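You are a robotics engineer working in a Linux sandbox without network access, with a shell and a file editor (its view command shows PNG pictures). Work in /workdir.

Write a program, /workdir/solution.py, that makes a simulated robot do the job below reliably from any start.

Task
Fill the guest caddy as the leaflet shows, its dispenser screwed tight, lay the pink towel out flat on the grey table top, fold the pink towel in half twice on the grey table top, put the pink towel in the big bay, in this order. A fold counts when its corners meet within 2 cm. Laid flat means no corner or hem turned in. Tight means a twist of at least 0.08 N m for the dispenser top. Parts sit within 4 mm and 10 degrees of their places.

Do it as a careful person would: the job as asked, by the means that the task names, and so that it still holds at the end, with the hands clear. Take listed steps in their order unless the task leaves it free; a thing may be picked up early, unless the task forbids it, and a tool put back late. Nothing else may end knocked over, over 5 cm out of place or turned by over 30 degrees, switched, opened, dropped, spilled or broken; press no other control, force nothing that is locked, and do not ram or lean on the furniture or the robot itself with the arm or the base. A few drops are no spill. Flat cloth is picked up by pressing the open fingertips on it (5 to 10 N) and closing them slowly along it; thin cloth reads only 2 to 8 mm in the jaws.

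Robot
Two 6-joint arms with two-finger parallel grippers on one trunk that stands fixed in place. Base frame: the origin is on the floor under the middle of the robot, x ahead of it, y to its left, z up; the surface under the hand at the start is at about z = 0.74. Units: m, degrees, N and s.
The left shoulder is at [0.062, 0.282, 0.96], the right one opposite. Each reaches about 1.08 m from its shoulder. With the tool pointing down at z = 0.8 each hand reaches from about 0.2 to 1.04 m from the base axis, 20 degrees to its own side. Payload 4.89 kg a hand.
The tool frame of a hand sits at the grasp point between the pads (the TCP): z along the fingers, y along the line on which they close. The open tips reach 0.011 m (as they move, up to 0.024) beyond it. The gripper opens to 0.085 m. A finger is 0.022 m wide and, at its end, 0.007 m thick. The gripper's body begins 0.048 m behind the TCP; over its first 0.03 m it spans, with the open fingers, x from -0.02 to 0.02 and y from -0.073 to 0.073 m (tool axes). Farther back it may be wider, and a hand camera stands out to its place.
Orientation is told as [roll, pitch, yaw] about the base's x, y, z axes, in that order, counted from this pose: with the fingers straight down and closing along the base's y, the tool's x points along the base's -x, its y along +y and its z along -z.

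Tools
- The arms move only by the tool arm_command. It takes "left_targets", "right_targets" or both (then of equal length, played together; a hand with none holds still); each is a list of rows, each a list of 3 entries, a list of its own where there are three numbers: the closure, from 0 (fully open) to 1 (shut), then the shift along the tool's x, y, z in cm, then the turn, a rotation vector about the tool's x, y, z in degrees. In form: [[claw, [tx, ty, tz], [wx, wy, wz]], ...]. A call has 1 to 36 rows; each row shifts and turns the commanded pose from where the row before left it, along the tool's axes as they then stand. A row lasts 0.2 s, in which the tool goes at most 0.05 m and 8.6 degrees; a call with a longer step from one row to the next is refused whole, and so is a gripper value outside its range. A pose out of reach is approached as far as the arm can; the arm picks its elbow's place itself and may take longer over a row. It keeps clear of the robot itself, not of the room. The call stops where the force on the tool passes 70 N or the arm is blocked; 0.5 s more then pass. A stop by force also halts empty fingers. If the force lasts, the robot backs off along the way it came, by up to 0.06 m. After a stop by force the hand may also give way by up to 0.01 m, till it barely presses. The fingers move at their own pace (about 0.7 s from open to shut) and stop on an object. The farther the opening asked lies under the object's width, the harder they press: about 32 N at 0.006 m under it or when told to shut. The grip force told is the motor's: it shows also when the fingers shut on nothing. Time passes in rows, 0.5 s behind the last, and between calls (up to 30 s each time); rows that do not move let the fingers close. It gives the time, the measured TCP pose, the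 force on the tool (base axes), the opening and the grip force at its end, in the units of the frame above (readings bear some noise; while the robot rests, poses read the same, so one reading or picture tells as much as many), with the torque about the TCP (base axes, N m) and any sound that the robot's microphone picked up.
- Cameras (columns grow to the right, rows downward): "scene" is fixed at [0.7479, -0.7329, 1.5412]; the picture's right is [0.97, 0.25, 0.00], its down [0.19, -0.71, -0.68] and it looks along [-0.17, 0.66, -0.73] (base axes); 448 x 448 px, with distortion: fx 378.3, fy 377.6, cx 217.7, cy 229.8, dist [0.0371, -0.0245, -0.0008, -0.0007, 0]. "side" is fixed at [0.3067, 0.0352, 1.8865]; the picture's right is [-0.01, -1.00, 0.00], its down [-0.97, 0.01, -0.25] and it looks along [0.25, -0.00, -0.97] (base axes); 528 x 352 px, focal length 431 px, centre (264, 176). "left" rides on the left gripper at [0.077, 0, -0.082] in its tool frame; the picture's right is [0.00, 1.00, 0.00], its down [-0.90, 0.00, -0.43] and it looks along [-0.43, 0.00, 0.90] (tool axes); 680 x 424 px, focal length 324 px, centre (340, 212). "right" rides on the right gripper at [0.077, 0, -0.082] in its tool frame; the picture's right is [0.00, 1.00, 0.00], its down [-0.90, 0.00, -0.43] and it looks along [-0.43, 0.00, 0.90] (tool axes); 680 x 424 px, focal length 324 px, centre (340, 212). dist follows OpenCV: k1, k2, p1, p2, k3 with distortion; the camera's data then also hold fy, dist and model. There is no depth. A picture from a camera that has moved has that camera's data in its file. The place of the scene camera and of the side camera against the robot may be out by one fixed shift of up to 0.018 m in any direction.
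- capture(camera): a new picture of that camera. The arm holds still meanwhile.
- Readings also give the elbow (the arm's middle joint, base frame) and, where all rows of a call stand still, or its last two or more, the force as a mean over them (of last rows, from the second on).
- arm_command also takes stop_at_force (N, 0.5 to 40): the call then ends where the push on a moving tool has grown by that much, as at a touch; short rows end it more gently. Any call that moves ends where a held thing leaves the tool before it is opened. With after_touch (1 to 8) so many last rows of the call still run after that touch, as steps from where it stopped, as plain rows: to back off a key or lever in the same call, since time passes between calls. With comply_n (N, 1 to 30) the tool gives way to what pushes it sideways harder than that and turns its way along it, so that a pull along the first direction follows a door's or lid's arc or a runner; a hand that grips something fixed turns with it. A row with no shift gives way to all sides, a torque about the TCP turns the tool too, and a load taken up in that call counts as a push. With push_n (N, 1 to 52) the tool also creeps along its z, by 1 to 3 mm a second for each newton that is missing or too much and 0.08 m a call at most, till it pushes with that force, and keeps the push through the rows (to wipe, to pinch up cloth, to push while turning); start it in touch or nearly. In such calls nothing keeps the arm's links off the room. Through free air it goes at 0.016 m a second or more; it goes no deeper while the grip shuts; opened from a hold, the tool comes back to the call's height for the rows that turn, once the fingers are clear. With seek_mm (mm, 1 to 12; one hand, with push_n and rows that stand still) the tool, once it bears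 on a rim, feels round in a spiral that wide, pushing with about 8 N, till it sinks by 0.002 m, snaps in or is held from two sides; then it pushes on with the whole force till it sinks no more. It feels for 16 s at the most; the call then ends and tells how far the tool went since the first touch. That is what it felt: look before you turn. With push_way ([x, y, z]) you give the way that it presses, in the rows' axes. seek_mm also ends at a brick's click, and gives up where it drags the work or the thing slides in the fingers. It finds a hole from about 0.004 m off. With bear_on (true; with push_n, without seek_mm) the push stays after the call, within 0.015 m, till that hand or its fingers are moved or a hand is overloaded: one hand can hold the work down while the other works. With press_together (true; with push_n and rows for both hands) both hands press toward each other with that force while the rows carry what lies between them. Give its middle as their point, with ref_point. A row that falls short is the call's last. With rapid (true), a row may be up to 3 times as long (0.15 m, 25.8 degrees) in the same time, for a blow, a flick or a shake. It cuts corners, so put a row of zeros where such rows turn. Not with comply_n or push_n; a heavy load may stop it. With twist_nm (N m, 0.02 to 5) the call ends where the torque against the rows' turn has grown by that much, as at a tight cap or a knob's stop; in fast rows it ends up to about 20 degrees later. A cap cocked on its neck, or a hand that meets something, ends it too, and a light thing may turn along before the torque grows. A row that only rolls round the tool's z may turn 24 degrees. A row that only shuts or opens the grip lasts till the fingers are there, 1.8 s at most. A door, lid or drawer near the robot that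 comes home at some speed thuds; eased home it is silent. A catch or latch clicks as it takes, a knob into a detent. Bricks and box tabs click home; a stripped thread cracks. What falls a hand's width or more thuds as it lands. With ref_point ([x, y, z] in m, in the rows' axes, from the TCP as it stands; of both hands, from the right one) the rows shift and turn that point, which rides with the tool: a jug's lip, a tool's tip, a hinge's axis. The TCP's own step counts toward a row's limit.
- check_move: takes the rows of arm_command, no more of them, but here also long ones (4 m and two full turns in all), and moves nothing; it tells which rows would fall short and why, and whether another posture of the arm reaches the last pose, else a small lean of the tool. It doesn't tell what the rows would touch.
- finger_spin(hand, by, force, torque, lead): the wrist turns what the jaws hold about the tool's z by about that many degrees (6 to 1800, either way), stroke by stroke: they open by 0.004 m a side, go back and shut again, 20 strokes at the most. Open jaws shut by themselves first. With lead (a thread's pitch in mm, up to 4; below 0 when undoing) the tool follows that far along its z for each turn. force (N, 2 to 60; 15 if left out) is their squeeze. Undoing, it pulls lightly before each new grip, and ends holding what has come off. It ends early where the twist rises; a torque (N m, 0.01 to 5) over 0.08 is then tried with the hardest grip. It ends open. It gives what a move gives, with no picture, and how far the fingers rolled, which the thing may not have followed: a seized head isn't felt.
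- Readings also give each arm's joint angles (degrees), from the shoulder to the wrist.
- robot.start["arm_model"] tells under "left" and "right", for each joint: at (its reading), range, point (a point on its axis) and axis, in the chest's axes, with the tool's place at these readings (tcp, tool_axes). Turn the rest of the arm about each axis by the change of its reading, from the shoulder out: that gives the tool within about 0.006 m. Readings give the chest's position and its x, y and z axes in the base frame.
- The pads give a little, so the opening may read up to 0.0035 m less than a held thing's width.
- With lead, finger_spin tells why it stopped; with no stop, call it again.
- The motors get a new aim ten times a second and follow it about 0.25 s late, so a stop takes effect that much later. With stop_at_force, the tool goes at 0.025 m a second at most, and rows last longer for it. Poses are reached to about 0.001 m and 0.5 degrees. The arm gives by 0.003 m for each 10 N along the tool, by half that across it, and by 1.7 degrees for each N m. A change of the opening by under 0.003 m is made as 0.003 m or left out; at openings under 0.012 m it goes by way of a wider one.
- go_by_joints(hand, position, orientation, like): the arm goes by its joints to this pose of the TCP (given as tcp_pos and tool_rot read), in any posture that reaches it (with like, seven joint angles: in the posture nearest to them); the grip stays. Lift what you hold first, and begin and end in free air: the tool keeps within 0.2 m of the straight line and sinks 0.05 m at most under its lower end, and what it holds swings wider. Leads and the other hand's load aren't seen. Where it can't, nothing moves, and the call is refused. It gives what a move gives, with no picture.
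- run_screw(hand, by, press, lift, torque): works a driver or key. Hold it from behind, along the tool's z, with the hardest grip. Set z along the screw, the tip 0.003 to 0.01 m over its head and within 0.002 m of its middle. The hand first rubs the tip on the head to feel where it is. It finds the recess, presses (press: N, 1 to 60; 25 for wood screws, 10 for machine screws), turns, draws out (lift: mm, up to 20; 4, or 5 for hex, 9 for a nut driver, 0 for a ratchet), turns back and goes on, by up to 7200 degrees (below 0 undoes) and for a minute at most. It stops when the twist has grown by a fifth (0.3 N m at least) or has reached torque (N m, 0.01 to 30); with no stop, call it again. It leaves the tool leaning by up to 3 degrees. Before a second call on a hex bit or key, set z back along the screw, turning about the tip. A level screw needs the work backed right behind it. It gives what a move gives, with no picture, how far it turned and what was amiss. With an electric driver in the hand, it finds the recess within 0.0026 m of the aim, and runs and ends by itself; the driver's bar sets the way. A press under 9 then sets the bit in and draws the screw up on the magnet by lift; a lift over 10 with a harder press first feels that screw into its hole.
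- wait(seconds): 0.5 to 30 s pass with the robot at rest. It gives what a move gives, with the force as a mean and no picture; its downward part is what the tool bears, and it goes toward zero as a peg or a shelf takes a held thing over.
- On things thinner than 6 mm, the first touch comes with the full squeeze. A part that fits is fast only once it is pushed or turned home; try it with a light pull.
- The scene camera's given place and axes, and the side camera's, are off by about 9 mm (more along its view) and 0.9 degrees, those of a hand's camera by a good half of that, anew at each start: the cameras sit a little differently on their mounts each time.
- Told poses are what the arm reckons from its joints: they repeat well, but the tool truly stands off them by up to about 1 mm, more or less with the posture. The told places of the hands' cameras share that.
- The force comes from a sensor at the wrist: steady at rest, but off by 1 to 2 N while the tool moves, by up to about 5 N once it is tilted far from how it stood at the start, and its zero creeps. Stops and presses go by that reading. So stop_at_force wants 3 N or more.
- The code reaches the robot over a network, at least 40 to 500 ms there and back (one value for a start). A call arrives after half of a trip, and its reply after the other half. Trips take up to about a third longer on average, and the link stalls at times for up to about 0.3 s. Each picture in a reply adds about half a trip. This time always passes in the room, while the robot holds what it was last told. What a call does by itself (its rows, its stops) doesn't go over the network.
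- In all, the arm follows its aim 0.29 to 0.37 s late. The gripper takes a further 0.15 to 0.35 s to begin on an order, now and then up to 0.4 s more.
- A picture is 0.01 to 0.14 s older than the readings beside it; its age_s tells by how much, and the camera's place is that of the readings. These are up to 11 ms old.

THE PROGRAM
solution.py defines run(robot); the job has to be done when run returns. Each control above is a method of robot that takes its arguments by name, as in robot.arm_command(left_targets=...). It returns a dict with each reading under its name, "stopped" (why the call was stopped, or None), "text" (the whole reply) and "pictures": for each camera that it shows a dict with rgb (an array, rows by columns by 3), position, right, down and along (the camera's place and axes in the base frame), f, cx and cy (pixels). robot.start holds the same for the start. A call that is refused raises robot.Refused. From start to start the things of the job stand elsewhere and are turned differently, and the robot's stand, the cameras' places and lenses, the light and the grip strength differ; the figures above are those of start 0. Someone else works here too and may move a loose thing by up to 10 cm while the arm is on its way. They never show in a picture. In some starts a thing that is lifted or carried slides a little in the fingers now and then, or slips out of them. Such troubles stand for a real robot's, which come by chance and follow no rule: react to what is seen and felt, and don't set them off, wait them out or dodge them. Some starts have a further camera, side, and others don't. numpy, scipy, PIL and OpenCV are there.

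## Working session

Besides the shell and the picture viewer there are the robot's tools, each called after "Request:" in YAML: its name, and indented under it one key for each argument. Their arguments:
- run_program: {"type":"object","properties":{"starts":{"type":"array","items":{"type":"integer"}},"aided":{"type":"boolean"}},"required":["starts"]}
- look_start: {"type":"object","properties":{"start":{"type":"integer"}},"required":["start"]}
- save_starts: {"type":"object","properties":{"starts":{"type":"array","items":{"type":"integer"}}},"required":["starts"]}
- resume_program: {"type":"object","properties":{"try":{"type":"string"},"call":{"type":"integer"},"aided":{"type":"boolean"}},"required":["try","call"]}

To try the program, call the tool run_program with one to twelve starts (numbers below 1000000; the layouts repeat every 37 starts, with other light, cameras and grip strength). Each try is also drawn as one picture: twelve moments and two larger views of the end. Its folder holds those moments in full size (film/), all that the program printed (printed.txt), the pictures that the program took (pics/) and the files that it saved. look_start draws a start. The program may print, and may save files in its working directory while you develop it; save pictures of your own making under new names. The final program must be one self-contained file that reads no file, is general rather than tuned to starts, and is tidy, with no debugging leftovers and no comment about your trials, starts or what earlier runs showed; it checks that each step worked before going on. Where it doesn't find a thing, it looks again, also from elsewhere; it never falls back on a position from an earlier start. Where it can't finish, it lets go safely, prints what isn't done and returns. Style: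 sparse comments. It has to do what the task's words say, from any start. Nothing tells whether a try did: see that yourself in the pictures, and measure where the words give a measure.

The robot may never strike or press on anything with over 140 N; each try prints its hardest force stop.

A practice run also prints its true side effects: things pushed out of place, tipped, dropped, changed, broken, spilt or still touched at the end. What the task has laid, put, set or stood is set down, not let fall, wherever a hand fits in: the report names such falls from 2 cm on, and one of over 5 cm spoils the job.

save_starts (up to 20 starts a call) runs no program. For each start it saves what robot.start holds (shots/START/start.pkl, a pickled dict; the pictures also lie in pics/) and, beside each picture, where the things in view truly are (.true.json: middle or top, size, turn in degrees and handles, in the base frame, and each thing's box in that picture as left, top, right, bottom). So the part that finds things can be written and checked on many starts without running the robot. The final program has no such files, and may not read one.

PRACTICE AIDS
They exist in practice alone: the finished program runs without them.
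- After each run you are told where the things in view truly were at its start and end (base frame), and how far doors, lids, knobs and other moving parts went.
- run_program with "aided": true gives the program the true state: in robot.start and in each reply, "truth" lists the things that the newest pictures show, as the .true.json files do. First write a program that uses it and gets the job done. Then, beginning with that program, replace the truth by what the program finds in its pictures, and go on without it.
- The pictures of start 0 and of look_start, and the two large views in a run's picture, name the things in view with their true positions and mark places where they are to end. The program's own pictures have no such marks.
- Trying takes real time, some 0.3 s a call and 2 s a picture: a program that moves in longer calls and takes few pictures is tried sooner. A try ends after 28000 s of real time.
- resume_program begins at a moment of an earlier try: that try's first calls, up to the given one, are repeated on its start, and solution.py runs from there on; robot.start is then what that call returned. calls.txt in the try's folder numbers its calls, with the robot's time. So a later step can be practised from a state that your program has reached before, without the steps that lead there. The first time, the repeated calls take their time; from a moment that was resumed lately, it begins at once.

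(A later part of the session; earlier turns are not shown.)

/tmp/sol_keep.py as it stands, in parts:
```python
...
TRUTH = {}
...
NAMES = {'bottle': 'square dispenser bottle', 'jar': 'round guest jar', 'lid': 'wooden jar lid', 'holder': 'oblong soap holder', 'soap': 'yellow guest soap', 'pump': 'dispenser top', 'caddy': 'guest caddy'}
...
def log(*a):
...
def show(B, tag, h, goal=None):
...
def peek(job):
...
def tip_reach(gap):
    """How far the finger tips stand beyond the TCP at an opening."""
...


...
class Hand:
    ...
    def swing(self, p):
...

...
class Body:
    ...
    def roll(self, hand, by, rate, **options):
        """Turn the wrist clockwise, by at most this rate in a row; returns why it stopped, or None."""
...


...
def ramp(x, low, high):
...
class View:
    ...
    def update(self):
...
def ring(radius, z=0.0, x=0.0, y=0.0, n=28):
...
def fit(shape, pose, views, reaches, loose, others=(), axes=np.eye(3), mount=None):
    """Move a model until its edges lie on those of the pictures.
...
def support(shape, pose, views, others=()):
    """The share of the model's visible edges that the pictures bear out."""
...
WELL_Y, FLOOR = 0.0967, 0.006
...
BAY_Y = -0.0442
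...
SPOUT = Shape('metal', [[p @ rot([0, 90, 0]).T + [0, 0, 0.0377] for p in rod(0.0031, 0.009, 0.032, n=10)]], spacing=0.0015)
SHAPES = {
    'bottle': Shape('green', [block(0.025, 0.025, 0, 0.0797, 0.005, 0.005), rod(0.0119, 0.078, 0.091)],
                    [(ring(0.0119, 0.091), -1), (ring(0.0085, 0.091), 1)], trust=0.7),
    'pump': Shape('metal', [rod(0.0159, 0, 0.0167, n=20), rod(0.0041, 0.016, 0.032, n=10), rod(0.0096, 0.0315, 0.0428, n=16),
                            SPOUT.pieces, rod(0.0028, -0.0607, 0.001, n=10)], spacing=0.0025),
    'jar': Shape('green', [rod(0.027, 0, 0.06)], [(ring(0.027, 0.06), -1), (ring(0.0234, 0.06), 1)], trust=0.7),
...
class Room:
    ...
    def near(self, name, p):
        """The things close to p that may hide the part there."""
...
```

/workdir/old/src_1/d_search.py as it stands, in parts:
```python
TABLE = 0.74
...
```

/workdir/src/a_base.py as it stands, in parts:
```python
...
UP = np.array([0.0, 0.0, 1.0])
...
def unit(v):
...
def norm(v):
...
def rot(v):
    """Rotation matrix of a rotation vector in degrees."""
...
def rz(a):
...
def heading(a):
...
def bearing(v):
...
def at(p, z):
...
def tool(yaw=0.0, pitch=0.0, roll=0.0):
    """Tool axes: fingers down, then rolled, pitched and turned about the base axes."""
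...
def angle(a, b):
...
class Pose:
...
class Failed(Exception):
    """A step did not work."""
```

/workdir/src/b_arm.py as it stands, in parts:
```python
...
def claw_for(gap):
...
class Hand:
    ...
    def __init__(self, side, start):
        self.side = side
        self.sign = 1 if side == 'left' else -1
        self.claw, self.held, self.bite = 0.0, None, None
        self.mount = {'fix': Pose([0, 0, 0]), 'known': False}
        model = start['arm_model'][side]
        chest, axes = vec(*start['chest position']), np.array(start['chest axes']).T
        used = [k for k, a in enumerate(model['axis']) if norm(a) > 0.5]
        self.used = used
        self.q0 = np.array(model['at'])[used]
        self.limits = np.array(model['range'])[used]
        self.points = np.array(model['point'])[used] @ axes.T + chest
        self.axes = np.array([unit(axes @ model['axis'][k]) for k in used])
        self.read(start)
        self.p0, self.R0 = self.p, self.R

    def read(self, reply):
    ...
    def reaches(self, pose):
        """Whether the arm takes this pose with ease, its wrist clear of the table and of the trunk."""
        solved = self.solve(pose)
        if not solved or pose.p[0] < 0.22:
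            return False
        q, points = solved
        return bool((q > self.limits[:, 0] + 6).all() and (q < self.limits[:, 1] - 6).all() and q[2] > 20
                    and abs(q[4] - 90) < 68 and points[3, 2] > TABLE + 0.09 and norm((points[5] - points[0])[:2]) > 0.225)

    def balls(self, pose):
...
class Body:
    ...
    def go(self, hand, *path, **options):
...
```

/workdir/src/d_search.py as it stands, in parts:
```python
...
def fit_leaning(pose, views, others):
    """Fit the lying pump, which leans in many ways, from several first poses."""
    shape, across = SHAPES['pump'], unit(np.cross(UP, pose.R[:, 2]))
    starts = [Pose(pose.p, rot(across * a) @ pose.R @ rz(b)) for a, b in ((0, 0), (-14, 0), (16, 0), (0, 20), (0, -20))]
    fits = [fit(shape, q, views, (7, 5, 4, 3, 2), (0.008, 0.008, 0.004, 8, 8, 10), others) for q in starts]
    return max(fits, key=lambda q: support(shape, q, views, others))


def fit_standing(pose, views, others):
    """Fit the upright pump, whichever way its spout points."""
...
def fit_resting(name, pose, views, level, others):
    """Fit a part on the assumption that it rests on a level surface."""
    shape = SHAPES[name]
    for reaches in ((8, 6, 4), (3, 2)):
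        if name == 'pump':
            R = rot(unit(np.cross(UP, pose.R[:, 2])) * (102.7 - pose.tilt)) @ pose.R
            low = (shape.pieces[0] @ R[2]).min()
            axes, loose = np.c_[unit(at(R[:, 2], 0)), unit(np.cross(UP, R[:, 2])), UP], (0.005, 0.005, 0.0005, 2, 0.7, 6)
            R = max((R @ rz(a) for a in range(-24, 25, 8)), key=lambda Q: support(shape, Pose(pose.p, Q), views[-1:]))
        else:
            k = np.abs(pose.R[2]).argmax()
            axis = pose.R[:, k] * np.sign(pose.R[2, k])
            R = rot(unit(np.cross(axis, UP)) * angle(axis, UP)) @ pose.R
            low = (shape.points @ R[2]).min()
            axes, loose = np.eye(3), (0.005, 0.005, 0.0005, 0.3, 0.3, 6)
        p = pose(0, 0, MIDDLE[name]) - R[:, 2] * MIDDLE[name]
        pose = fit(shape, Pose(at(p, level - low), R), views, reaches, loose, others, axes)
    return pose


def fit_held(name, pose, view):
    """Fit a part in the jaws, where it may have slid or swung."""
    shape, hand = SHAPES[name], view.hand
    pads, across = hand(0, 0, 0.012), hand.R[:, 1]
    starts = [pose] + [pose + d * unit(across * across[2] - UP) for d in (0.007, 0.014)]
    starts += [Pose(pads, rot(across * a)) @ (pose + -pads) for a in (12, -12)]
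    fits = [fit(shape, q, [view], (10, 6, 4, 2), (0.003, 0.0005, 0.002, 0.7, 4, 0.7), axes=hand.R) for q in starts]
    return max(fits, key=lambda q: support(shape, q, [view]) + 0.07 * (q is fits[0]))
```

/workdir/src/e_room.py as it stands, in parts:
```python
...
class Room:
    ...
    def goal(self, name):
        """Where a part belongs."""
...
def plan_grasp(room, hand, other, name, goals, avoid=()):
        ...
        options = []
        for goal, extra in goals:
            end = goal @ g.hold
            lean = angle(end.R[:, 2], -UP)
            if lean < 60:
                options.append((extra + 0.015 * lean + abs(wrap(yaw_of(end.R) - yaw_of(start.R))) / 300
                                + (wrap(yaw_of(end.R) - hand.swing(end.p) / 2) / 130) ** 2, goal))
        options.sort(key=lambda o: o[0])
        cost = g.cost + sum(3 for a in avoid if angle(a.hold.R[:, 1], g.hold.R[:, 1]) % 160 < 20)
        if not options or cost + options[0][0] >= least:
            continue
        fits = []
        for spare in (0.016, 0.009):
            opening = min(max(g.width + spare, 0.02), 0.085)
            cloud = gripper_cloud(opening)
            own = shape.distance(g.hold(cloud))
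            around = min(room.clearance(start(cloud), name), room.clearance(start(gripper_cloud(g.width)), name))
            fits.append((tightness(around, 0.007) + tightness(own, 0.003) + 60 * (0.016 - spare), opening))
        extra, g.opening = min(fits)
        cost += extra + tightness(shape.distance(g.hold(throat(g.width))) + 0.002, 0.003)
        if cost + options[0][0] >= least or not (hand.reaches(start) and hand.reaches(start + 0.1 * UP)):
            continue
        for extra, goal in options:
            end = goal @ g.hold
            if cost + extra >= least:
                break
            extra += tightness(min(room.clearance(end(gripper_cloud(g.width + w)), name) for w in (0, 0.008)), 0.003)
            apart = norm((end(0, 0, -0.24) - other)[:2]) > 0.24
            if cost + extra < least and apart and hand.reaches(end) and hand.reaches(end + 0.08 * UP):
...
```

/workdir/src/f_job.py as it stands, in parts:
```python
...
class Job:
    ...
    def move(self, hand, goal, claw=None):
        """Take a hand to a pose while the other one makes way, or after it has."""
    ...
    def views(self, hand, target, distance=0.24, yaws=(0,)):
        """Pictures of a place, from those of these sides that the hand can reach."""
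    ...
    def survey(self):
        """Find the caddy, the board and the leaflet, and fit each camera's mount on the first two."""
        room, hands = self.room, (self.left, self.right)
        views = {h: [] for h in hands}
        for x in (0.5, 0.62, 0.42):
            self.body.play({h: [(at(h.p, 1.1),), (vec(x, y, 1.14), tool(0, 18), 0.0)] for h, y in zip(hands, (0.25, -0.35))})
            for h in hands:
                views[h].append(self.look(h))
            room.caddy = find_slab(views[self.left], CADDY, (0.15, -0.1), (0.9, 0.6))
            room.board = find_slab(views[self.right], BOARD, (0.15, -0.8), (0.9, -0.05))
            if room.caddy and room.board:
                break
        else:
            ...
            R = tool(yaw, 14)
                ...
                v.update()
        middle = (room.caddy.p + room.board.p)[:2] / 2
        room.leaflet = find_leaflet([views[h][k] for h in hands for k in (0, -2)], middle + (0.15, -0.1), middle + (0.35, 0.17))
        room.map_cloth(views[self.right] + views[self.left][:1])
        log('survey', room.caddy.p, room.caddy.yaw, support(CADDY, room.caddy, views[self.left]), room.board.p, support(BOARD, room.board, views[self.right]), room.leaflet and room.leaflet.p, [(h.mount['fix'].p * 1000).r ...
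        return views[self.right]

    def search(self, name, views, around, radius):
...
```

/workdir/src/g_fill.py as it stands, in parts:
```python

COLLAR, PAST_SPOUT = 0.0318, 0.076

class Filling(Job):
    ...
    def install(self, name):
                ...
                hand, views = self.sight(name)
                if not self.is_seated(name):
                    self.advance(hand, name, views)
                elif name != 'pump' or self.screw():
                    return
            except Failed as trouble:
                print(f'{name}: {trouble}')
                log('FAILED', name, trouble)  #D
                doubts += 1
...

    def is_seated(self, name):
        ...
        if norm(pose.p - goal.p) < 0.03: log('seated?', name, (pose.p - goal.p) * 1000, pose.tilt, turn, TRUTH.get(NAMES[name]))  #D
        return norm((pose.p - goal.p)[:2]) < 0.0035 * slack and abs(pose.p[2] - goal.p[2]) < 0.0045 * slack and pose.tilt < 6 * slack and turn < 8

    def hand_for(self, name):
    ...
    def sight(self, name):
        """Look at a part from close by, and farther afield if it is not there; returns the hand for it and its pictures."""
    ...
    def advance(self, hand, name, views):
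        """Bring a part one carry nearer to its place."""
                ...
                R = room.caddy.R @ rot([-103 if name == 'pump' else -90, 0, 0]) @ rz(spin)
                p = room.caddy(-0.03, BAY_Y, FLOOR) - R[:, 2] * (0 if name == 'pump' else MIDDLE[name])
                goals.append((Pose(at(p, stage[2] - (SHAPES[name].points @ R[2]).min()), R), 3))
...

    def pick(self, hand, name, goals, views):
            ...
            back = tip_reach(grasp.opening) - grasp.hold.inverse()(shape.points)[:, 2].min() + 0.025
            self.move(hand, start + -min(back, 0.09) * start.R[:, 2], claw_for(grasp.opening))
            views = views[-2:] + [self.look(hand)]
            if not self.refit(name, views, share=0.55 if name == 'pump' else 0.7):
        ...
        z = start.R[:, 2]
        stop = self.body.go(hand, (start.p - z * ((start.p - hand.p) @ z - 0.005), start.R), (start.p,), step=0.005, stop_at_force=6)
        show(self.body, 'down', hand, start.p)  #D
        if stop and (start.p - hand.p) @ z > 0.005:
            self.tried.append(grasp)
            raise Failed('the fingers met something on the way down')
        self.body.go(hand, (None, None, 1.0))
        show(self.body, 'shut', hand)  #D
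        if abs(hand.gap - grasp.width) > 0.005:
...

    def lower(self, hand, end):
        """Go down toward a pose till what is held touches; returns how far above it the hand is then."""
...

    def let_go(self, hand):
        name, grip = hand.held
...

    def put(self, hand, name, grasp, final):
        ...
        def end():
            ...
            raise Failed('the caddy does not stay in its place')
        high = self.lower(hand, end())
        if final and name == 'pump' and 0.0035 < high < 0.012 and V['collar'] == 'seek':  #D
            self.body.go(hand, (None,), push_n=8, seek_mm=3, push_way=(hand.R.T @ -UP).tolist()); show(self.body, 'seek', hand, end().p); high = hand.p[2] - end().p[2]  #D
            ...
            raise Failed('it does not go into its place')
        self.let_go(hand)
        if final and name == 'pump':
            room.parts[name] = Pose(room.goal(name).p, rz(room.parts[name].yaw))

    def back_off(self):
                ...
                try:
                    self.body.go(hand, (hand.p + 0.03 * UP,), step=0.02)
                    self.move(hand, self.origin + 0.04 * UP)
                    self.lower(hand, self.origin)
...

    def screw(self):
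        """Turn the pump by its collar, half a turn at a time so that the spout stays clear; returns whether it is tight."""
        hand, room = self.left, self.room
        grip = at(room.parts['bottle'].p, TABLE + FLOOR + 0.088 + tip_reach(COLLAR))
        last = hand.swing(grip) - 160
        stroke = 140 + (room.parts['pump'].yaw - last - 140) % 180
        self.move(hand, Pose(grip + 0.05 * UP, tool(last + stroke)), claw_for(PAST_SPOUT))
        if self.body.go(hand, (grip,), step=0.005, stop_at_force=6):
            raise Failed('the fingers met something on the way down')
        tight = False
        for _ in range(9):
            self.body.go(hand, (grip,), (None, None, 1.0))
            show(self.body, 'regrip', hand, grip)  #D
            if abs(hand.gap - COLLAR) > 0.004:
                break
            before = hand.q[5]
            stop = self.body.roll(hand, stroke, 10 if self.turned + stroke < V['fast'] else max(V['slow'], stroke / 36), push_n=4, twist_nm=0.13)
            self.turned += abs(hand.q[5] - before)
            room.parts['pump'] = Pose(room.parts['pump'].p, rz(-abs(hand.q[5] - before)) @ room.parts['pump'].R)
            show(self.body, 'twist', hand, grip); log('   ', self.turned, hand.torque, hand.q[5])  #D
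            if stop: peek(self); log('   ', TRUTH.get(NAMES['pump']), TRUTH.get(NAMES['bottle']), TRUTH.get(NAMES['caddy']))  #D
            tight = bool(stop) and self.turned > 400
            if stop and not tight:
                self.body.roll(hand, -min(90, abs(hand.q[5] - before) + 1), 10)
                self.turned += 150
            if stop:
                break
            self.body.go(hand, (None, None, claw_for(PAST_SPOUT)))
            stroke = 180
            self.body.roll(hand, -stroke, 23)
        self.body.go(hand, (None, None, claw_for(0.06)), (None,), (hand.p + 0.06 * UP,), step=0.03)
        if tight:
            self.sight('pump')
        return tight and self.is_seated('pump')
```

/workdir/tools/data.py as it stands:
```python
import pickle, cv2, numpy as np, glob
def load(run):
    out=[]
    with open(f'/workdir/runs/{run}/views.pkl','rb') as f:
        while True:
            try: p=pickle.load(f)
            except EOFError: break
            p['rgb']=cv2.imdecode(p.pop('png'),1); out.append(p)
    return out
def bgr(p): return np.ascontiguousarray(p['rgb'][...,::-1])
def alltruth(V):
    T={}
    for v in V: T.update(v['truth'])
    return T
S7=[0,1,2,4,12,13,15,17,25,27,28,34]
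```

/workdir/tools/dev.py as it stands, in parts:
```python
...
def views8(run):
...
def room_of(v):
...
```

```bash
cd /workdir; python - <<'E'
import re
def sub(f,a,b):
    s=open(f).read(); assert s.count(a)==1,(f,a,s.count(a)); open(f,'w').write(s.replace(a,b))
# 1 reach within table width
sub('src/b_arm.py',"""        self.claw, self.held, self.bite = 0.0, None, None
""","""        self.claw, self.held, self.bite, self.table_y = 0.0, None, None, 0.0
""")
sub('src/b_arm.py','''        """Whether the arm takes this pose with ease, its wrist clear of the table and of the trunk."""''','''        """Whether the arm takes this pose with ease, its wrist clear of the trunk, the table and what may stand at its ends."""''')
sub('src/b_arm.py',"""and norm((points[5] - points[0])[:2]) > 0.225)""","""and norm((points[5] - points[0])[:2]) > 0.225
                    and np.abs(points[3:, 1] - self.table_y).max() < 0.66)""")
sub('src/f_job.py',"""        for h in hands:
            h.mount['known'] = True
            for v in views[h]:
                v.update()
        middle = (room.caddy.p + room.board.p)[:2] / 2
""","""        middle = (room.caddy.p + room.board.p)[:2] / 2
        for h in hands:
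            h.mount['known'], h.table_y = True, middle[1] + 0.035
            for v in views[h]:
                v.update()
""")
# 2 plan
sub('src/e_room.py',"""        cost = g.cost + sum(3 for a in avoid if angle(a.hold.R[:, 1], g.hold.R[:, 1]) % 160 < 20)
""","""        cost = g.cost + sum(3 * (angle(a.hold.R[:, 1], g.hold.R[:, 1]) % 160 < 20) + 1.5 * (angle(a.hold.R[:, 2], g.hold.R[:, 2]) < 10) for a in avoid)
""")
sub('src/e_room.py',"""not (hand.reaches(start) and hand.reaches(start + 0.1 * UP)):""","""not all(hand.reaches(start + d) for d in (0, 0.1 * UP, -0.07 * start.R[:, 2])):""")
sub('src/g_fill.py',"""            self.move(hand, start + -min(back, 0.09) * start.R[:, 2], claw_for(grasp.opening))
""","""            self.tried.append(grasp)
            self.move(hand, start + -min(back, 0.09) * start.R[:, 2], claw_for(grasp.opening))
            self.tried.pop()
""")
sub('src/g_fill.py',"""        stop = self.body.go(hand, (start.p - z * ((start.p - hand.p) @ z - 0.005), start.R), (start.p,), step=0.005, stop_at_force=6)""","""        self.body.go(hand, (start.p - z * ((start.p - hand.p) @ z - 0.005), start.R), (start.p,), step=0.005, stop_at_force=6)""")
sub('src/g_fill.py',"""        if stop and (start.p - hand.p) @ z > 0.005:
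            self.tried.append(grasp)
            raise Failed('the fingers met something on the way down')""","""        if (start.p - hand.p) @ z > 0.005:
            self.tried.append(grasp)
            raise Failed('the fingers did not get down to it')""")
# 3 snap
sub('src/g_fill.py',"""                if not self.is_seated(name):
                    self.advance(hand, name, views)
                elif name != 'pump' or self.screw():
                    return
""","""                if not self.is_seated(name):
                    self.advance(hand, name, views)
                elif name != 'pump' or self.screw():
                    pose = self.room.parts[name]
                    self.room.parts[name] = Pose(at(pose.p, self.room.goal(name).p[2]), rz(pose.yaw))
                    return
""")
# 4 pump roll
sub('src/d_search.py',"""            R = max((R @ rz(a) for a in range(-24, 25, 8)), key=lambda Q: support(shape, Pose(pose.p, Q), views[-1:]))
""","""            rests = [rz(bearing(R[:, 2]) - 90) @ rot([-102.7, 0, 0]) @ rz(spin) for spin in (12, 168)]
            R = max(rests, key=lambda Q: support(SPOUT, Pose(pose.p, Q), views) + 0.1 * Q[:, 0] @ R[:, 0])
""")
sub('src/d_search.py',"""    return max(fits, key=lambda q: support(shape, q, views, others))


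def fit_standing""","""    return max(fits, key=lambda q: support(shape, q, views, others) - 15 * max(0, TABLE - q(SPOUT.points)[:, 2].min()))


def fit_standing""")
sub('src/g_fill.py',"""room.caddy(-0.03, BAY_Y, FLOOR)""","""room.caddy(np.clip(0.47 - room.caddy.p[0], -0.03, 0.05), BAY_Y, FLOOR)""")
# 6 lid
sub('src/d_search.py',"""    starts += [Pose(pads, rot(across * a)) @ (pose + -pads) for a in (12, -12)]
    fits = [fit(shape, q, [view], (10, 6, 4, 2), (0.003, 0.0005, 0.002, 0.7, 4, 0.7), axes=hand.R) for q in starts]
""","""    starts += [Pose(pads, rot(across * a)) @ (pose + -pads) for a in (12, -12) if name != 'lid']
    loose = (0.003, 0.0005, 0.002, 0.7, 0.7 if name == 'lid' else 4, 0.7)
    fits = [fit(shape, q, [view], (10, 6, 4, 2), loose, axes=hand.R) for q in starts]
""")
E
grep -n "lid" runs/028_start14/log.txt | cut -c1-330; grep -n "seek" runs/028_start*/log.txt | cut -c1-200
```

```text
11:  14 search lid 0.733 err [ 0.1  0.8 -2.8] tilt 0/0
124: 274 refit lid 1 0.656 err [ 1.6  1.1 -2.9] tilt 1/0
125: 274 plan lid right 0.077 w 0.015 0.031 yaw -1 lean 1 goal tilt 0
127: 277 refit lid 2 0.568 err [1.5 0.8 0.3] tilt 1/0
132: 288 in hand lid 0.429 [-1.106,0.104,-0.189] [0.0,0.7,-0.0] err [ 2.4 -0.1  0.4] tilt 1/1
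135: 291 plan lid left 0.035 w 0.015 0.031 yaw -1 lean 0 goal tilt 0
137: 299 refit lid 1 0.621 err [0.5 1.  0.5] tilt 0/0
142: 308 in hand lid 0.563 [2.314,0.076,-1.08] [0.0,11.9,-0.0] err [-1.2  0.1  0.4] tilt 12/1
158: 347 refit lid 1 0.437 err [-2.6  0.2 -0.1] tilt 1/16
159: 347 seated? lid [-1.6,-0.4,3.8] 0.517 0 {'name': 'wooden jar lid', 'centre': [0.411, 0.313, 0.817], 'size': [0.054, 0.054, 0.029], 'yaw': -133.0, 'tilt': 16, 'foot_top_z': [0.793, 0.842]}
runs/028_start0/log.txt:1:   0 0 {'collar': 'seek', 'fast': 480, 'slow': 5, 'limit': 680, 'recess': 0.016, 'squares': 2, 'sq': 0, 'bay': -45, 'f1': {'open': 0.047, 'bias': 0.001, 'drag': 0.04, 'low': 
runs/028_start15/log.txt:1:   0 15 {'collar': 'seek', 'fast': 480, 'slow': 5, 'limit': 680, 'recess': 0.016, 'squares': 2, 'sq': 0, 'bay': -32, 'f1': {'open': 0.047, 'bias': 0.001, 'drag': 0.04, 'low'
runs/028_start15/log.txt:87: 159 seek l off [-2.6 -0.7 -0.2] yaw 15 F [1.1,1.9,6.4] gap 31.5 stopped in row 1 (left hand): it sank and bears again, or is held from two sides; the commanded pose is now
runs/028_start21/log.txt:1:   0 21 {'collar': 'seek', 'fast': 480, 'slow': 5, 'limit': 680, 'recess': 0.016, 'squares': 2, 'sq': -25, 'bay': -45, 'f1': {'open': 0.047, 'bias': 0.001, 'drag': 0.04, 'lo
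runs/028_start9/log.txt:1:   0 9 {'collar': 'seek', 'fast': 480, 'slow': 5, 'limit': 680, 'recess': 0.016, 'squares': 2, 'sq': -25, 'bay': -32, 'f1': {'open': 0.047, 'bias': 0.001, 'drag': 0.04, 'low'
```

```bash
cd /workdir/tools; cat > t8.py <<'E'
from dev import *
import glob as _g
for d in sorted(_g.glob('runs/028_start*')):
    Vs=views8(d[5:])
    L=open(d+'/log.txt').read().split('\n')
    ts=[float(l.split()[0]) for l in L if 'seated? lid' in l]
    for t0 in ts:
        v=[v for v in Vs if abs(v.raw['time']-t0)<0.6 and v.cam=='left']
        if not v: continue
        v=v[0]; room=room_of(v); t=v.raw['truth'].get('wooden jar lid')
        old=room.parts['lid']; others=room.near('lid',old(0,0,0.012)); sh=SHAPES['lid']
        out=[]
        for q in [old]+[Pose(old.p+0.003*UP,rot(heading(a)*14)) for a in range(0,360,60)]:
            p=fit(sh,q,[v],(8,5,3,2),(0.003,0.003,0.002,3,3,6),others)
            out.append('%.2f/%2.0f'%(support(sh,p,[v],others),p.tilt))
        print(d[9:],t['tilt'],*out)
E
python t8.py; cd ..; sed -n 141,160p runs/028_start14/log.txt | cut -c1-150
```

```text
start0 0 0.61/ 0 0.40/14 0.39/14 0.39/14 0.48/14 0.55/13 0.56/14
start12 0 0.64/ 1 0.42/14 0.41/14 0.45/14 0.52/14 0.54/14 0.56/14
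start14 16 0.44/ 1 0.37/14 0.33/13 0.37/14 0.37/14 0.40/14 0.38/14
start15 0 0.65/ 1 0.48/14 0.42/14 0.45/15 0.52/13 0.54/14 0.55/14
start16 0 0.60/ 0 0.52/13 0.43/14 0.45/13 0.53/13 0.56/13 0.58/14
start17 0 0.64/ 0 0.53/13 0.44/13 0.45/13 0.55/13 0.62/14 0.63/14
start21 0 0.58/ 0 0.41/14 0.39/14 0.42/13 0.46/14 0.55/14 0.56/14
start27 0 0.60/ 1 0.40/14 0.37/14 0.38/14 0.47/14 0.54/14 0.57/14
start3 0 0.60/ 0 0.39/14 0.39/13 0.45/13 0.50/13 0.56/14 0.56/14
start33 0 0.61/ 1 0.48/13 0.42/14 0.42/14 0.49/13 0.54/14 0.55/14
start5 0 0.67/ 0 0.54/13 0.40/14 0.44/15 0.52/14 0.59/14 0.60/14
start9 0 0.65/ 0 0.41/14 0.40/13 0.45/13 0.54/13 0.59/14 0.59/14
 308 pic 35 l
 308 in hand lid 0.563 [2.314,0.076,-1.08] [0.0,11.9,-0.0] err [-1.2  0.1  0.4] tilt 12/1
 308 caddy [-0.423,0.916] -1.036 0.728 101 err [-0.9  1.9 -0.3] tilt 0/0
 308 refit jar 1 0.592 err [1.3 0.9 0.7] tilt 2/0
 312 lower l off [-0.3 -0.2  4.9] yaw -0 F [-0.2,0.1,0.6] gap 15.5 stopped in row 11 (left hand): the force on the tool changed by as much as was aske
 315 lower l off [0.6 0.6 6.1] yaw -0 F [-0.1,-0.1,-0.3] gap 15.5 stopped in row 4 (left hand): the force on the tool changed by as much as was asked;
 318 lower l off [ 0.1 -0.8  4.9] yaw -0 F [-1.0,-0.2,0.1] gap 15.5 stopped in row 5 (left hand): the force on the tool changed by as much as was aske
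 321 lower l off [ 0.2 -0.4  4.5] yaw -0 F [0.2,-0.1,0.3] gap 15.5 stopped in row 5 (left hand): the force on the tool changed by as much as was asked
 324 lower l off [0.1 0.  4.4] yaw -0 F [-0.6,0.2,0.2] gap 15.5 stopped in row 4 (left hand): the force on the tool changed by as much as was asked; t
 327 lower l off [0.  0.6 4.8] yaw 0 F [-0.2,0.1,0.1] gap 15.5 stopped in row 4 (left hand): the force on the tool changed by as much as was asked; th
 330 lower l off [-0.7 -0.4  5.4] yaw -0 F [-0.3,0.3,0.7] gap 15.5 stopped in row 4 (left hand): the force on the tool changed by as much as was asked
 333 lower l off [ 0.4 -0.1  5.5] yaw -0 F [0.0,-0.3,-0.5] gap 15.5 stopped in row 5 (left hand): the force on the tool changed by as much as was aske
 336 lower l off [0.1 0.1 4.8] yaw -0 F [0.6,-0.7,-0.3] gap 15.5 stopped in row 5 (left hand): the force on the tool changed by as much as was asked; 
 339 lower l off [ 1.1 -0.1  4.2] yaw -0 F [0.3,-0.2,0.7] gap 15.5 stopped in row 5 (left hand): the force on the tool changed by as much as was asked
 342 lower l off [0.4 0.4 3.9] yaw 0 F [0.2,0.4,0.0] gap 15.5 stopped in row 5 (left hand): the force on the tool changed by as much as was asked; the
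 347 pic 36 l
 347 caddy [-1.072,-2.459] -1.031 0.690 246 err [-2.  -0.5 -0.3] tilt 0/0
 347 refit lid 1 0.437 err [-2.6  0.2 -0.1] tilt 1/16
 347 seated? lid [-1.6,-0.4,3.8] 0.517 0 {'name': 'wooden jar lid', 'centre': [0.411, 0.313, 0.817], 'size': [0.054, 0.054, 0.029], 'yaw': -133.0, 'ti
 351 pic 37 r
```

```bash
cd /workdir; for n in bottle pump jar lid holder soap; do echo $n; grep -h "seated? $n" runs/028_start*/log.txt | awk '{printf "%s/%s ", $4,$5}'; echo; done
```

```text
bottle
[1.176,2.691,0.063]/0.178 [0.591,2.194,0.027]/0.324 [0.831,2.245,0.713]/0.256 [0.337,2.235,-0.551]/0.350 [1.211,0.718,0.382]/0.249 [0.433,-0.691,0.125]/0.157 [-1.002,0.914,-0.191]/0.517 [0.7,2.4,3.5]/0.840 [1.307,1.353,0.419]/0.389 [-0.166,0.423,-1.132]/0.307 [0.628,-0.15,0.239]/0.252 
pump
[0.266,0.128,-0.113]/1.703 [0.856,0.292,-0.621]/2.599 [1.173,0.966,0.268]/0.835 [-0.242,1.078,-0.473]/0.545 [1.589,0.575,0.153]/1.544 [2.611,-0.654,-0.202]/2.833 [-0.009,0.189,0.096]/0.257 [-0.395,0.872,-0.672]/2.045 [0.584,-1.989,0.161]/1.081 [0.933,-0.077,-0.557]/2.356 [0.417,0.041,0.384]/0.984 [0.827,-0.45,0.235]/1.668 [-0.546,-0.292,0.251]/0.979 [-0.551,-0.067,-0.979]/0.531 [-0.197,-0.113,-0.057]/0.291 [-0.029,0.483,-0.523]/0.826 [1.398,-0.549,-0.19]/2.790 [2.89,0.269,-0.107]/4.761 [-0.394,0.289,-0.091]/1.672 [1.033,0.554,-0.468]/3.942 
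jar
[0.405,0.897,1.417]/0.688 [0.539,2.034,0.929]/0.786 [-0.694,0.617,0.706]/1.652 [-0.204,1.315,1.251]/0.613 [-0.503,-0.635,1.893]/0.747 [0.214,-0.964,1.027]/0.583 [-0.047,0.022,1.349]/0.687 [0.32,0.421,1.109]/0.576 [0.835,1.806,1.695]/1.024 [-1.49,0.203,1.603]/0.918 [0.078,0.709,0.825]/0.675 [-0.089,-0.417,0.738]/0.554 
lid
[-0.516,0.55,0.284]/0.184 [-2.065,0.24,0.594]/0.705 [-1.6,-0.4,3.8]/0.517 [-0.481,0.665,0.493]/0.808 [0.275,-0.067,0.755]/0.173 [0.768,-0.121,0.171]/0.373 [0.239,-0.267,0.012]/0.346 [-0.252,0.596,0.295]/0.570 [-0.32,0.652,1.363]/0.341 [-0.36,0.012,0.307]/0.570 [0.214,-0.069,0.298]/0.470 [0.457,0.183,-0.038]/0.158 
holder
[-0.336,-0.03,0.159]/0.276 [-0.795,0.26,0.651]/0.446 [-0.208,0.065,0.842]/0.336 [-0.762,0.592,0.823]/0.124 [-0.655,-1.239,0.19]/0.107 [-1.401,-0.382,0.282]/0.285 [-0.459,0.035,0.32]/0.040 [0.11,0.747,0.771]/0.395 [0.7,7.2,3.7]/6.208 [-0.155,0.146,0.538]/0.117 [-1.034,-0.143,0.256]/0.376 [-0.809,0.579,-0.17]/0.213 [0.782,0.043,0.41]/0.120 
soap
[1.47,-0.321,1.108]/0.506 [1.922,0.277,2.117]/0.118 [1.355,-0.309,1.133]/0.330 [2.27,2.198,1.682]/0.370 [1.893,-0.315,1.408]/0.158 [1.576,-0.502,1.472]/0.265 [0.9,0.07,1.217]/0.300 [1.386,0.132,1.433]/0.303 [0.165,-0.151,0.016]/0.067 [2.961,0.014,-0.005]/0.236 
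```

```bash
cd /workdir; python - <<'E'
def sub(f,a,b):
    s=open(f).read(); assert s.count(a)==1,(f,a,s.count(a)); open(f,'w').write(s.replace(a,b))
def between(f,a,b,new):
    s=open(f).read(); i=s.index(a); j=s.index(b,i) if b else len(s); open(f,'w').write(s[:i]+new+s[j:])
F='src/g_fill.py'
sub(F,"""        return norm((pose.p - goal.p)[:2]) < 0.0035 * slack and abs(pose.p[2] - goal.p[2]) < 0.0045 * slack and pose.tilt < 6 * slack and turn < 8
""","""        return (norm((pose.p - goal.p)[:2]) < 0.0035 * slack and pose.tilt < 6 * slack and turn < 8
                and -0.0045 < pose.p[2] - goal.p[2] < (0.003 if name == 'lid' else 0.0045 * slack))
""")
between(F,"    def lower(self","    def let_go(",'''    def lower(self, hand, end, aside=0):
        """Go down toward a pose, at first aside of it, till what is held touches; returns how far above it the hand is then."""
        top = hand.p[2] - end.p[2]
        heights = np.r_[np.arange(top, 0.008, -0.0048), np.arange(min(top, 0.006), -0.005, -0.002)]
        self.body.go(hand, *[(end.p + h * UP + aside * ramp(h, 0.015, 0.05), end.R) for h in heights], stop_at_force=4)
        show(self.body, 'lower', hand, end.p)  #D
        return hand.p[2] - end.p[2]

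    def seat(self, hand, name, end):
        """Lower a part into its place, feeling about if it lands on a rim; returns whether it went in."""
        high, across = self.lower(hand, end), unit(at(hand.R[:, 1], 0))
        if name == 'pump':
            for turn in (90, -90, 0, 180):
                if high > 0.05:
                    self.body.go(hand, (hand.p + 0.006 * UP,))
                    high = self.lower(hand, end, 0.005 * rz(turn) @ across)
            if 0.0035 < high < 0.012:
                self.body.go(hand, (None,), push_n=8, seek_mm=3, push_way=(hand.R.T @ -UP).tolist())
                show(self.body, 'seek', hand, end.p)  #D
            return hand.p[2] - end.p[2] < 0.01
        home = 0.0025 if name == 'lid' else 0.004
        for offset in np.vstack([ring(0.0012, n=5), ring(0.0024, n=7)]):
            if home < high < 0.024:
                self.body.go(hand, (hand.p + 0.003 * UP,))
                high = self.lower(hand, end + offset)
        return high <= home

''')
between(F,"        high = self.lower(hand, end())\n","        self.let_go(hand)\n        if final and name == 'pump'",'''        if not final:
            self.lower(hand, end())
        elif not self.seat(hand, name, end()):
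            self.tried.append(grasp)
            raise Failed('it does not go into its place')
''')
sub(F,"""                    self.body.go(hand, (hand.p + 0.03 * UP,), step=0.02)
""","""                    self.body.go(hand, (hand.p + (0.075 if hand.held[0] == 'pump' else 0.03) * UP,), step=0.02)
""")
between(F,"    def screw(self",None,'''    def screw(self):
        """Turn the pump by its collar, gripped square to the spout; returns whether it is tight.

        The thread takes hold wherever it starts, so the loose pump is first turned back till it points the way it is to end.
        """
        hand, room = self.left, self.room
        grip = at(room.parts['bottle'].p, TABLE + FLOOR + 0.088 + tip_reach(COLLAR))
        spout, wrist, tight = room.parts['pump'].yaw, None, False
        back = 0 if self.turned else (room.caddy.yaw + 180 + THREAD - spout + 3) % 360 - 3
        for _ in range(12):
            way = 1 if back > 3 else -1
            stroke = 140 + (way * (hand.swing(grip) - spout) + 20) % 180
            first = hand.swing(grip) + way * (160 - stroke)
            if wrist is None:
                self.move(hand, Pose(grip + 0.05 * UP, tool(first)), claw_for(PAST_SPOUT))
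                if self.body.go(hand, (grip,), step=0.005, stop_at_force=6):
                    raise Failed('the fingers met something on the way down')
            elif abs(wrist - first) > 90:
                self.body.go(hand, (None, None, claw_for(PAST_SPOUT)))
                self.body.roll(hand, wrist - first, 23)
            self.body.go(hand, (grip,), (None, None, 1.0))
            show(self.body, 'regrip', hand, grip)  #D
            if abs(hand.gap - COLLAR) > 0.004:
                break
            before = hand.q[5]
            if way > 0:
                stop = self.body.roll(hand, -min(stroke, back), 15, twist_nm=0.13)
            else:
                stop = self.body.roll(hand, stroke, 10 if self.turned + stroke < 480 else max(5, stroke / 36), push_n=4, twist_nm=0.13)
            done = abs(hand.q[5] - before)
            spout, wrist, back = spout + way * done, first + way * done, back - done
            self.turned += done * (way < 0)
            show(self.body, 'twist', hand, grip); log('   ', self.turned, back, spout, hand.torque, hand.q[5])  #D
            if stop: peek(self); log('   ', TRUTH.get(NAMES['pump']), TRUTH.get(NAMES['bottle']), TRUTH.get(NAMES['caddy']))  #D
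            if stop and way > 0:
                back = 0
            elif stop:
                tight = self.turned > 400
                if not tight:
                    self.body.roll(hand, -min(90, done + 1), 10)
                    spout, self.turned = spout + min(90, done + 1), self.turned + 150
                break
        room.parts['pump'] = Pose(room.parts['pump'].p, rz(spout))
        self.body.go(hand, (None, None, claw_for(0.06)), (None,), (hand.p + 0.06 * UP,), step=0.03)
        if tight:
            self.sight('pump')
        return tight and self.is_seated('pump')
''')
sub(F,"COLLAR, PAST_SPOUT = 0.0318, 0.076","COLLAR, PAST_SPOUT, THREAD = 0.0318, 0.076, 713")
E
grep -h -A3 "twist l.*stopped" runs/028_start*/log.txt | cut -c1-260 | head -40
```

```text
 187 twist l off [ 0.3 -0.6 -1.1] yaw -72 F [-1.7,-0.6,-0.6] gap 31.9 stopped in row 20 (left hand): the torque grew by the amount asked; the commanded pose is now the measured one
 187     711.100 [-0.02,-0.14,-0.09] -74.900
 187   Tp [[0.505,-0.271,0.745],[0.561,-0.171,0.749],[0.618,-0.049,0.743],[0.467,-0.234,0.793]] 0.300 0.793 sides [0.115,0.135,0.244,0.072]
 187     {'name': 'dispenser top', 'centre': [0.59, 0.319, 0.817], 'size': [0.032, 0.048, 0.105], 'yaw': -164.0, 'tilt': 0, 'foot_top_z': [0.765, 0.87]} {'name': 'square dispenser bottle', 'centre': [0.592, 0.311, 0.792], 'size': [0.05, 0.05, 0.091], 'yaw': 0.
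--
 420 twist l off [-0.2 -0.5 -1.2] yaw -66 F [-0.2,0.0,0.7] gap 31.7 stopped in row 18 (left hand): the torque grew by the amount asked; the commanded pose is now the measured one
 420     711.700 [0.04,-0.02,-0.05] -75.800
 420   Tp [[0.48,-0.292,0.745],[0.525,-0.189,0.749],[0.542,-0.036,0.746],[0.445,-0.259,0.798]] 0.320 0.798 sides [0.112,0.154,0.249,0.072]
 420     {'name': 'dispenser top', 'centre': [0.485, 0.366, 0.817], 'size': [0.032, 0.048, 0.105], 'yaw': -149.0, 'tilt': 0, 'foot_top_z': [0.765, 0.87]} {'name': 'square dispenser bottle', 'centre': [0.489, 0.359, 0.791], 'size': [0.05, 0.05, 0.091], 'yaw': -
--
 211 twist l off [-0.2 -1.7 -1.1] yaw -138 F [-0.1,-1.3,0.3] gap 32.1 stopped in row 32 (left hand): the torque grew by the amount asked; the commanded pose is now the measured one
 211     773.200 [-0.03,-0.07,-0.03] -141.800
 211   Tp [[0.413,-0.281,0.745],[0.448,-0.177,0.748],[0.457,-0.024,0.745],[0.367,-0.254,0.802]] 0.300 0.802 sides [0.11,0.153,0.253,0.078]
 211     {'name': 'dispenser top', 'centre': [0.495, 0.319, 0.818], 'size': [0.032, 0.048, 0.105], 'yaw': 143.0, 'tilt': 1, 'foot_top_z': [0.765, 0.871]} {'name': 'square dispenser bottle', 'centre': [0.49, 0.312, 0.792], 'size': [0.05, 0.05, 0.091], 'yaw': -8
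--
 218 twist l off [-0.2  0.2 -0.8] yaw -74 F [0.7,-0.5,0.8] gap 31.5 stopped in row 21 (left hand): the torque grew by the amount asked; the commanded pose is now the measured one
 218     709.900 [0.01,0.0,-0.06] -80.900
 218   Tp [[0.694,-0.251,0.746],[0.717,-0.133,0.748],[0.725,0.008,0.745],[0.682,-0.224,0.787]] 0.290 0.795 sides [0.12,0.141,0.24,0.051]
 218     {'name': 'dispenser top', 'centre': [0.686, 0.37, 0.817], 'size': [0.032, 0.048, 0.105], 'yaw': -159.0, 'tilt': 0, 'foot_top_z': [0.765, 0.87]} {'name': 'square dispenser bottle', 'centre': [0.688, 0.362, 0.791], 'size': [0.05, 0.05, 0.091], 'yaw': 1.
--
 204 twist l off [ 0.  -0.3 -0.7] yaw -15 F [0.0,0.3,0.7] gap 31.9 stopped in row 9 (left hand): the torque grew by the amount asked; the commanded pose is now the measured one
 204     713.700 [0.01,0.04,-0.02] -18.500
 204   Tp [[0.499,-0.278,0.744],[0.577,-0.151,0.759],[0.609,-0.058,0.744],[0.458,-0.243,0.797]] 0.310 0.797 sides [0.15,0.099,0.245,0.076]
 204     {'name': 'dispenser top', 'centre': [0.533, 0.315, 0.817], 'size': [0.032, 0.048, 0.105], 'yaw': -105.0, 'tilt': 0, 'foot_top_z': [0.765, 0.87]} {'name': 'square dispenser bottle', 'centre': [0.541, 0.313, 0.792], 'size': [0.05, 0.05, 0.091], 'yaw': -
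--
 227 twist l off [-0.   0.4 -0.7] yaw -93 F [-0.4,0.2,0.0] gap 31.9 stopped in row 25 (left hand): the torque grew by the amount asked; the commanded pose is now the measured one
 227     712.900 [0.09,0.09,-0.04] -95.800
 227   Tp [[0.567,-0.34,0.745],[0.612,-0.237,0.751],[0.643,-0.104,0.743],[0.534,-0.307,0.8]] 0.300 0.800 sides [0.113,0.137,0.237,0.072]
 227     {'name': 'dispenser top', 'centre': [0.59, 0.317, 0.817], 'size': [0.032, 0.048, 0.105], 'yaw': 177.0, 'tilt': 0, 'foot_top_z': [0.765, 0.87]} {'name': 'square dispenser bottle', 'centre': [0.59, 0.309, 0.792], 'size': [0.05, 0.05, 0.091], 'yaw': 0.0,
--
 214 twist l off [-0.1  0.3 -1.1] yaw -70 F [0.3,0.5,0.7] gap 32.0 stopped in row 19 (left hand): the torque grew by the amount asked; the commanded pose is now the measured one
 214     715.700 [0.1,0.17,-0.06] -72.400
 214   Tp [[0.595,-0.261,0.745],[0.674,-0.131,0.743],[0.686,-0.04,0.745],[0.54,-0.23,0.798]] 0.340 0.798 sides [0.152,0.092,0.245,0.082]
 214     {'name': 'dispenser top', 'centre': [0.585, 0.317, 0.817], 'size': [0.032, 0.048, 0.105], 'yaw': -159.0, 'tilt': 0, 'foot_top_z': [0.765, 0.87]} {'name': 'square dispenser bottle', 'centre': [0.588, 0.31, 0.792], 'size': [0.05, 0.05, 0.091], 'yaw': -1
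--
 208 twist l off [ 0.5 -0.3 -0.5] yaw -71 F [1.0,-0.2,0.7] gap 31.9 stopped in row 20 (left hand): the torque grew by the amount asked; the commanded pose is now the measured one
 208     707.300 [-0.23,-0.1,-0.1] -77.900
 208   Tp [[0.652,-0.306,0.745],[0.736,-0.185,0.743],[0.746,-0.079,0.744],[0.601,-0.272,0.794]] 0.320 0.794 sides [0.147,0.106,0.247,0.078]
 208     {'name': 'dispenser top', 'centre': [0.688, 0.37, 0.817], 'size': [0.032, 0.048, 0.105], 'yaw': -162.0, 'tilt': 0, 'foot_top_z': [0.765, 0.87]} {'name': 'square dispenser bottle', 'centre': [0.691, 0.362, 0.792], 'size': [0.05, 0.05, 0.091], 'yaw': 91
--
```

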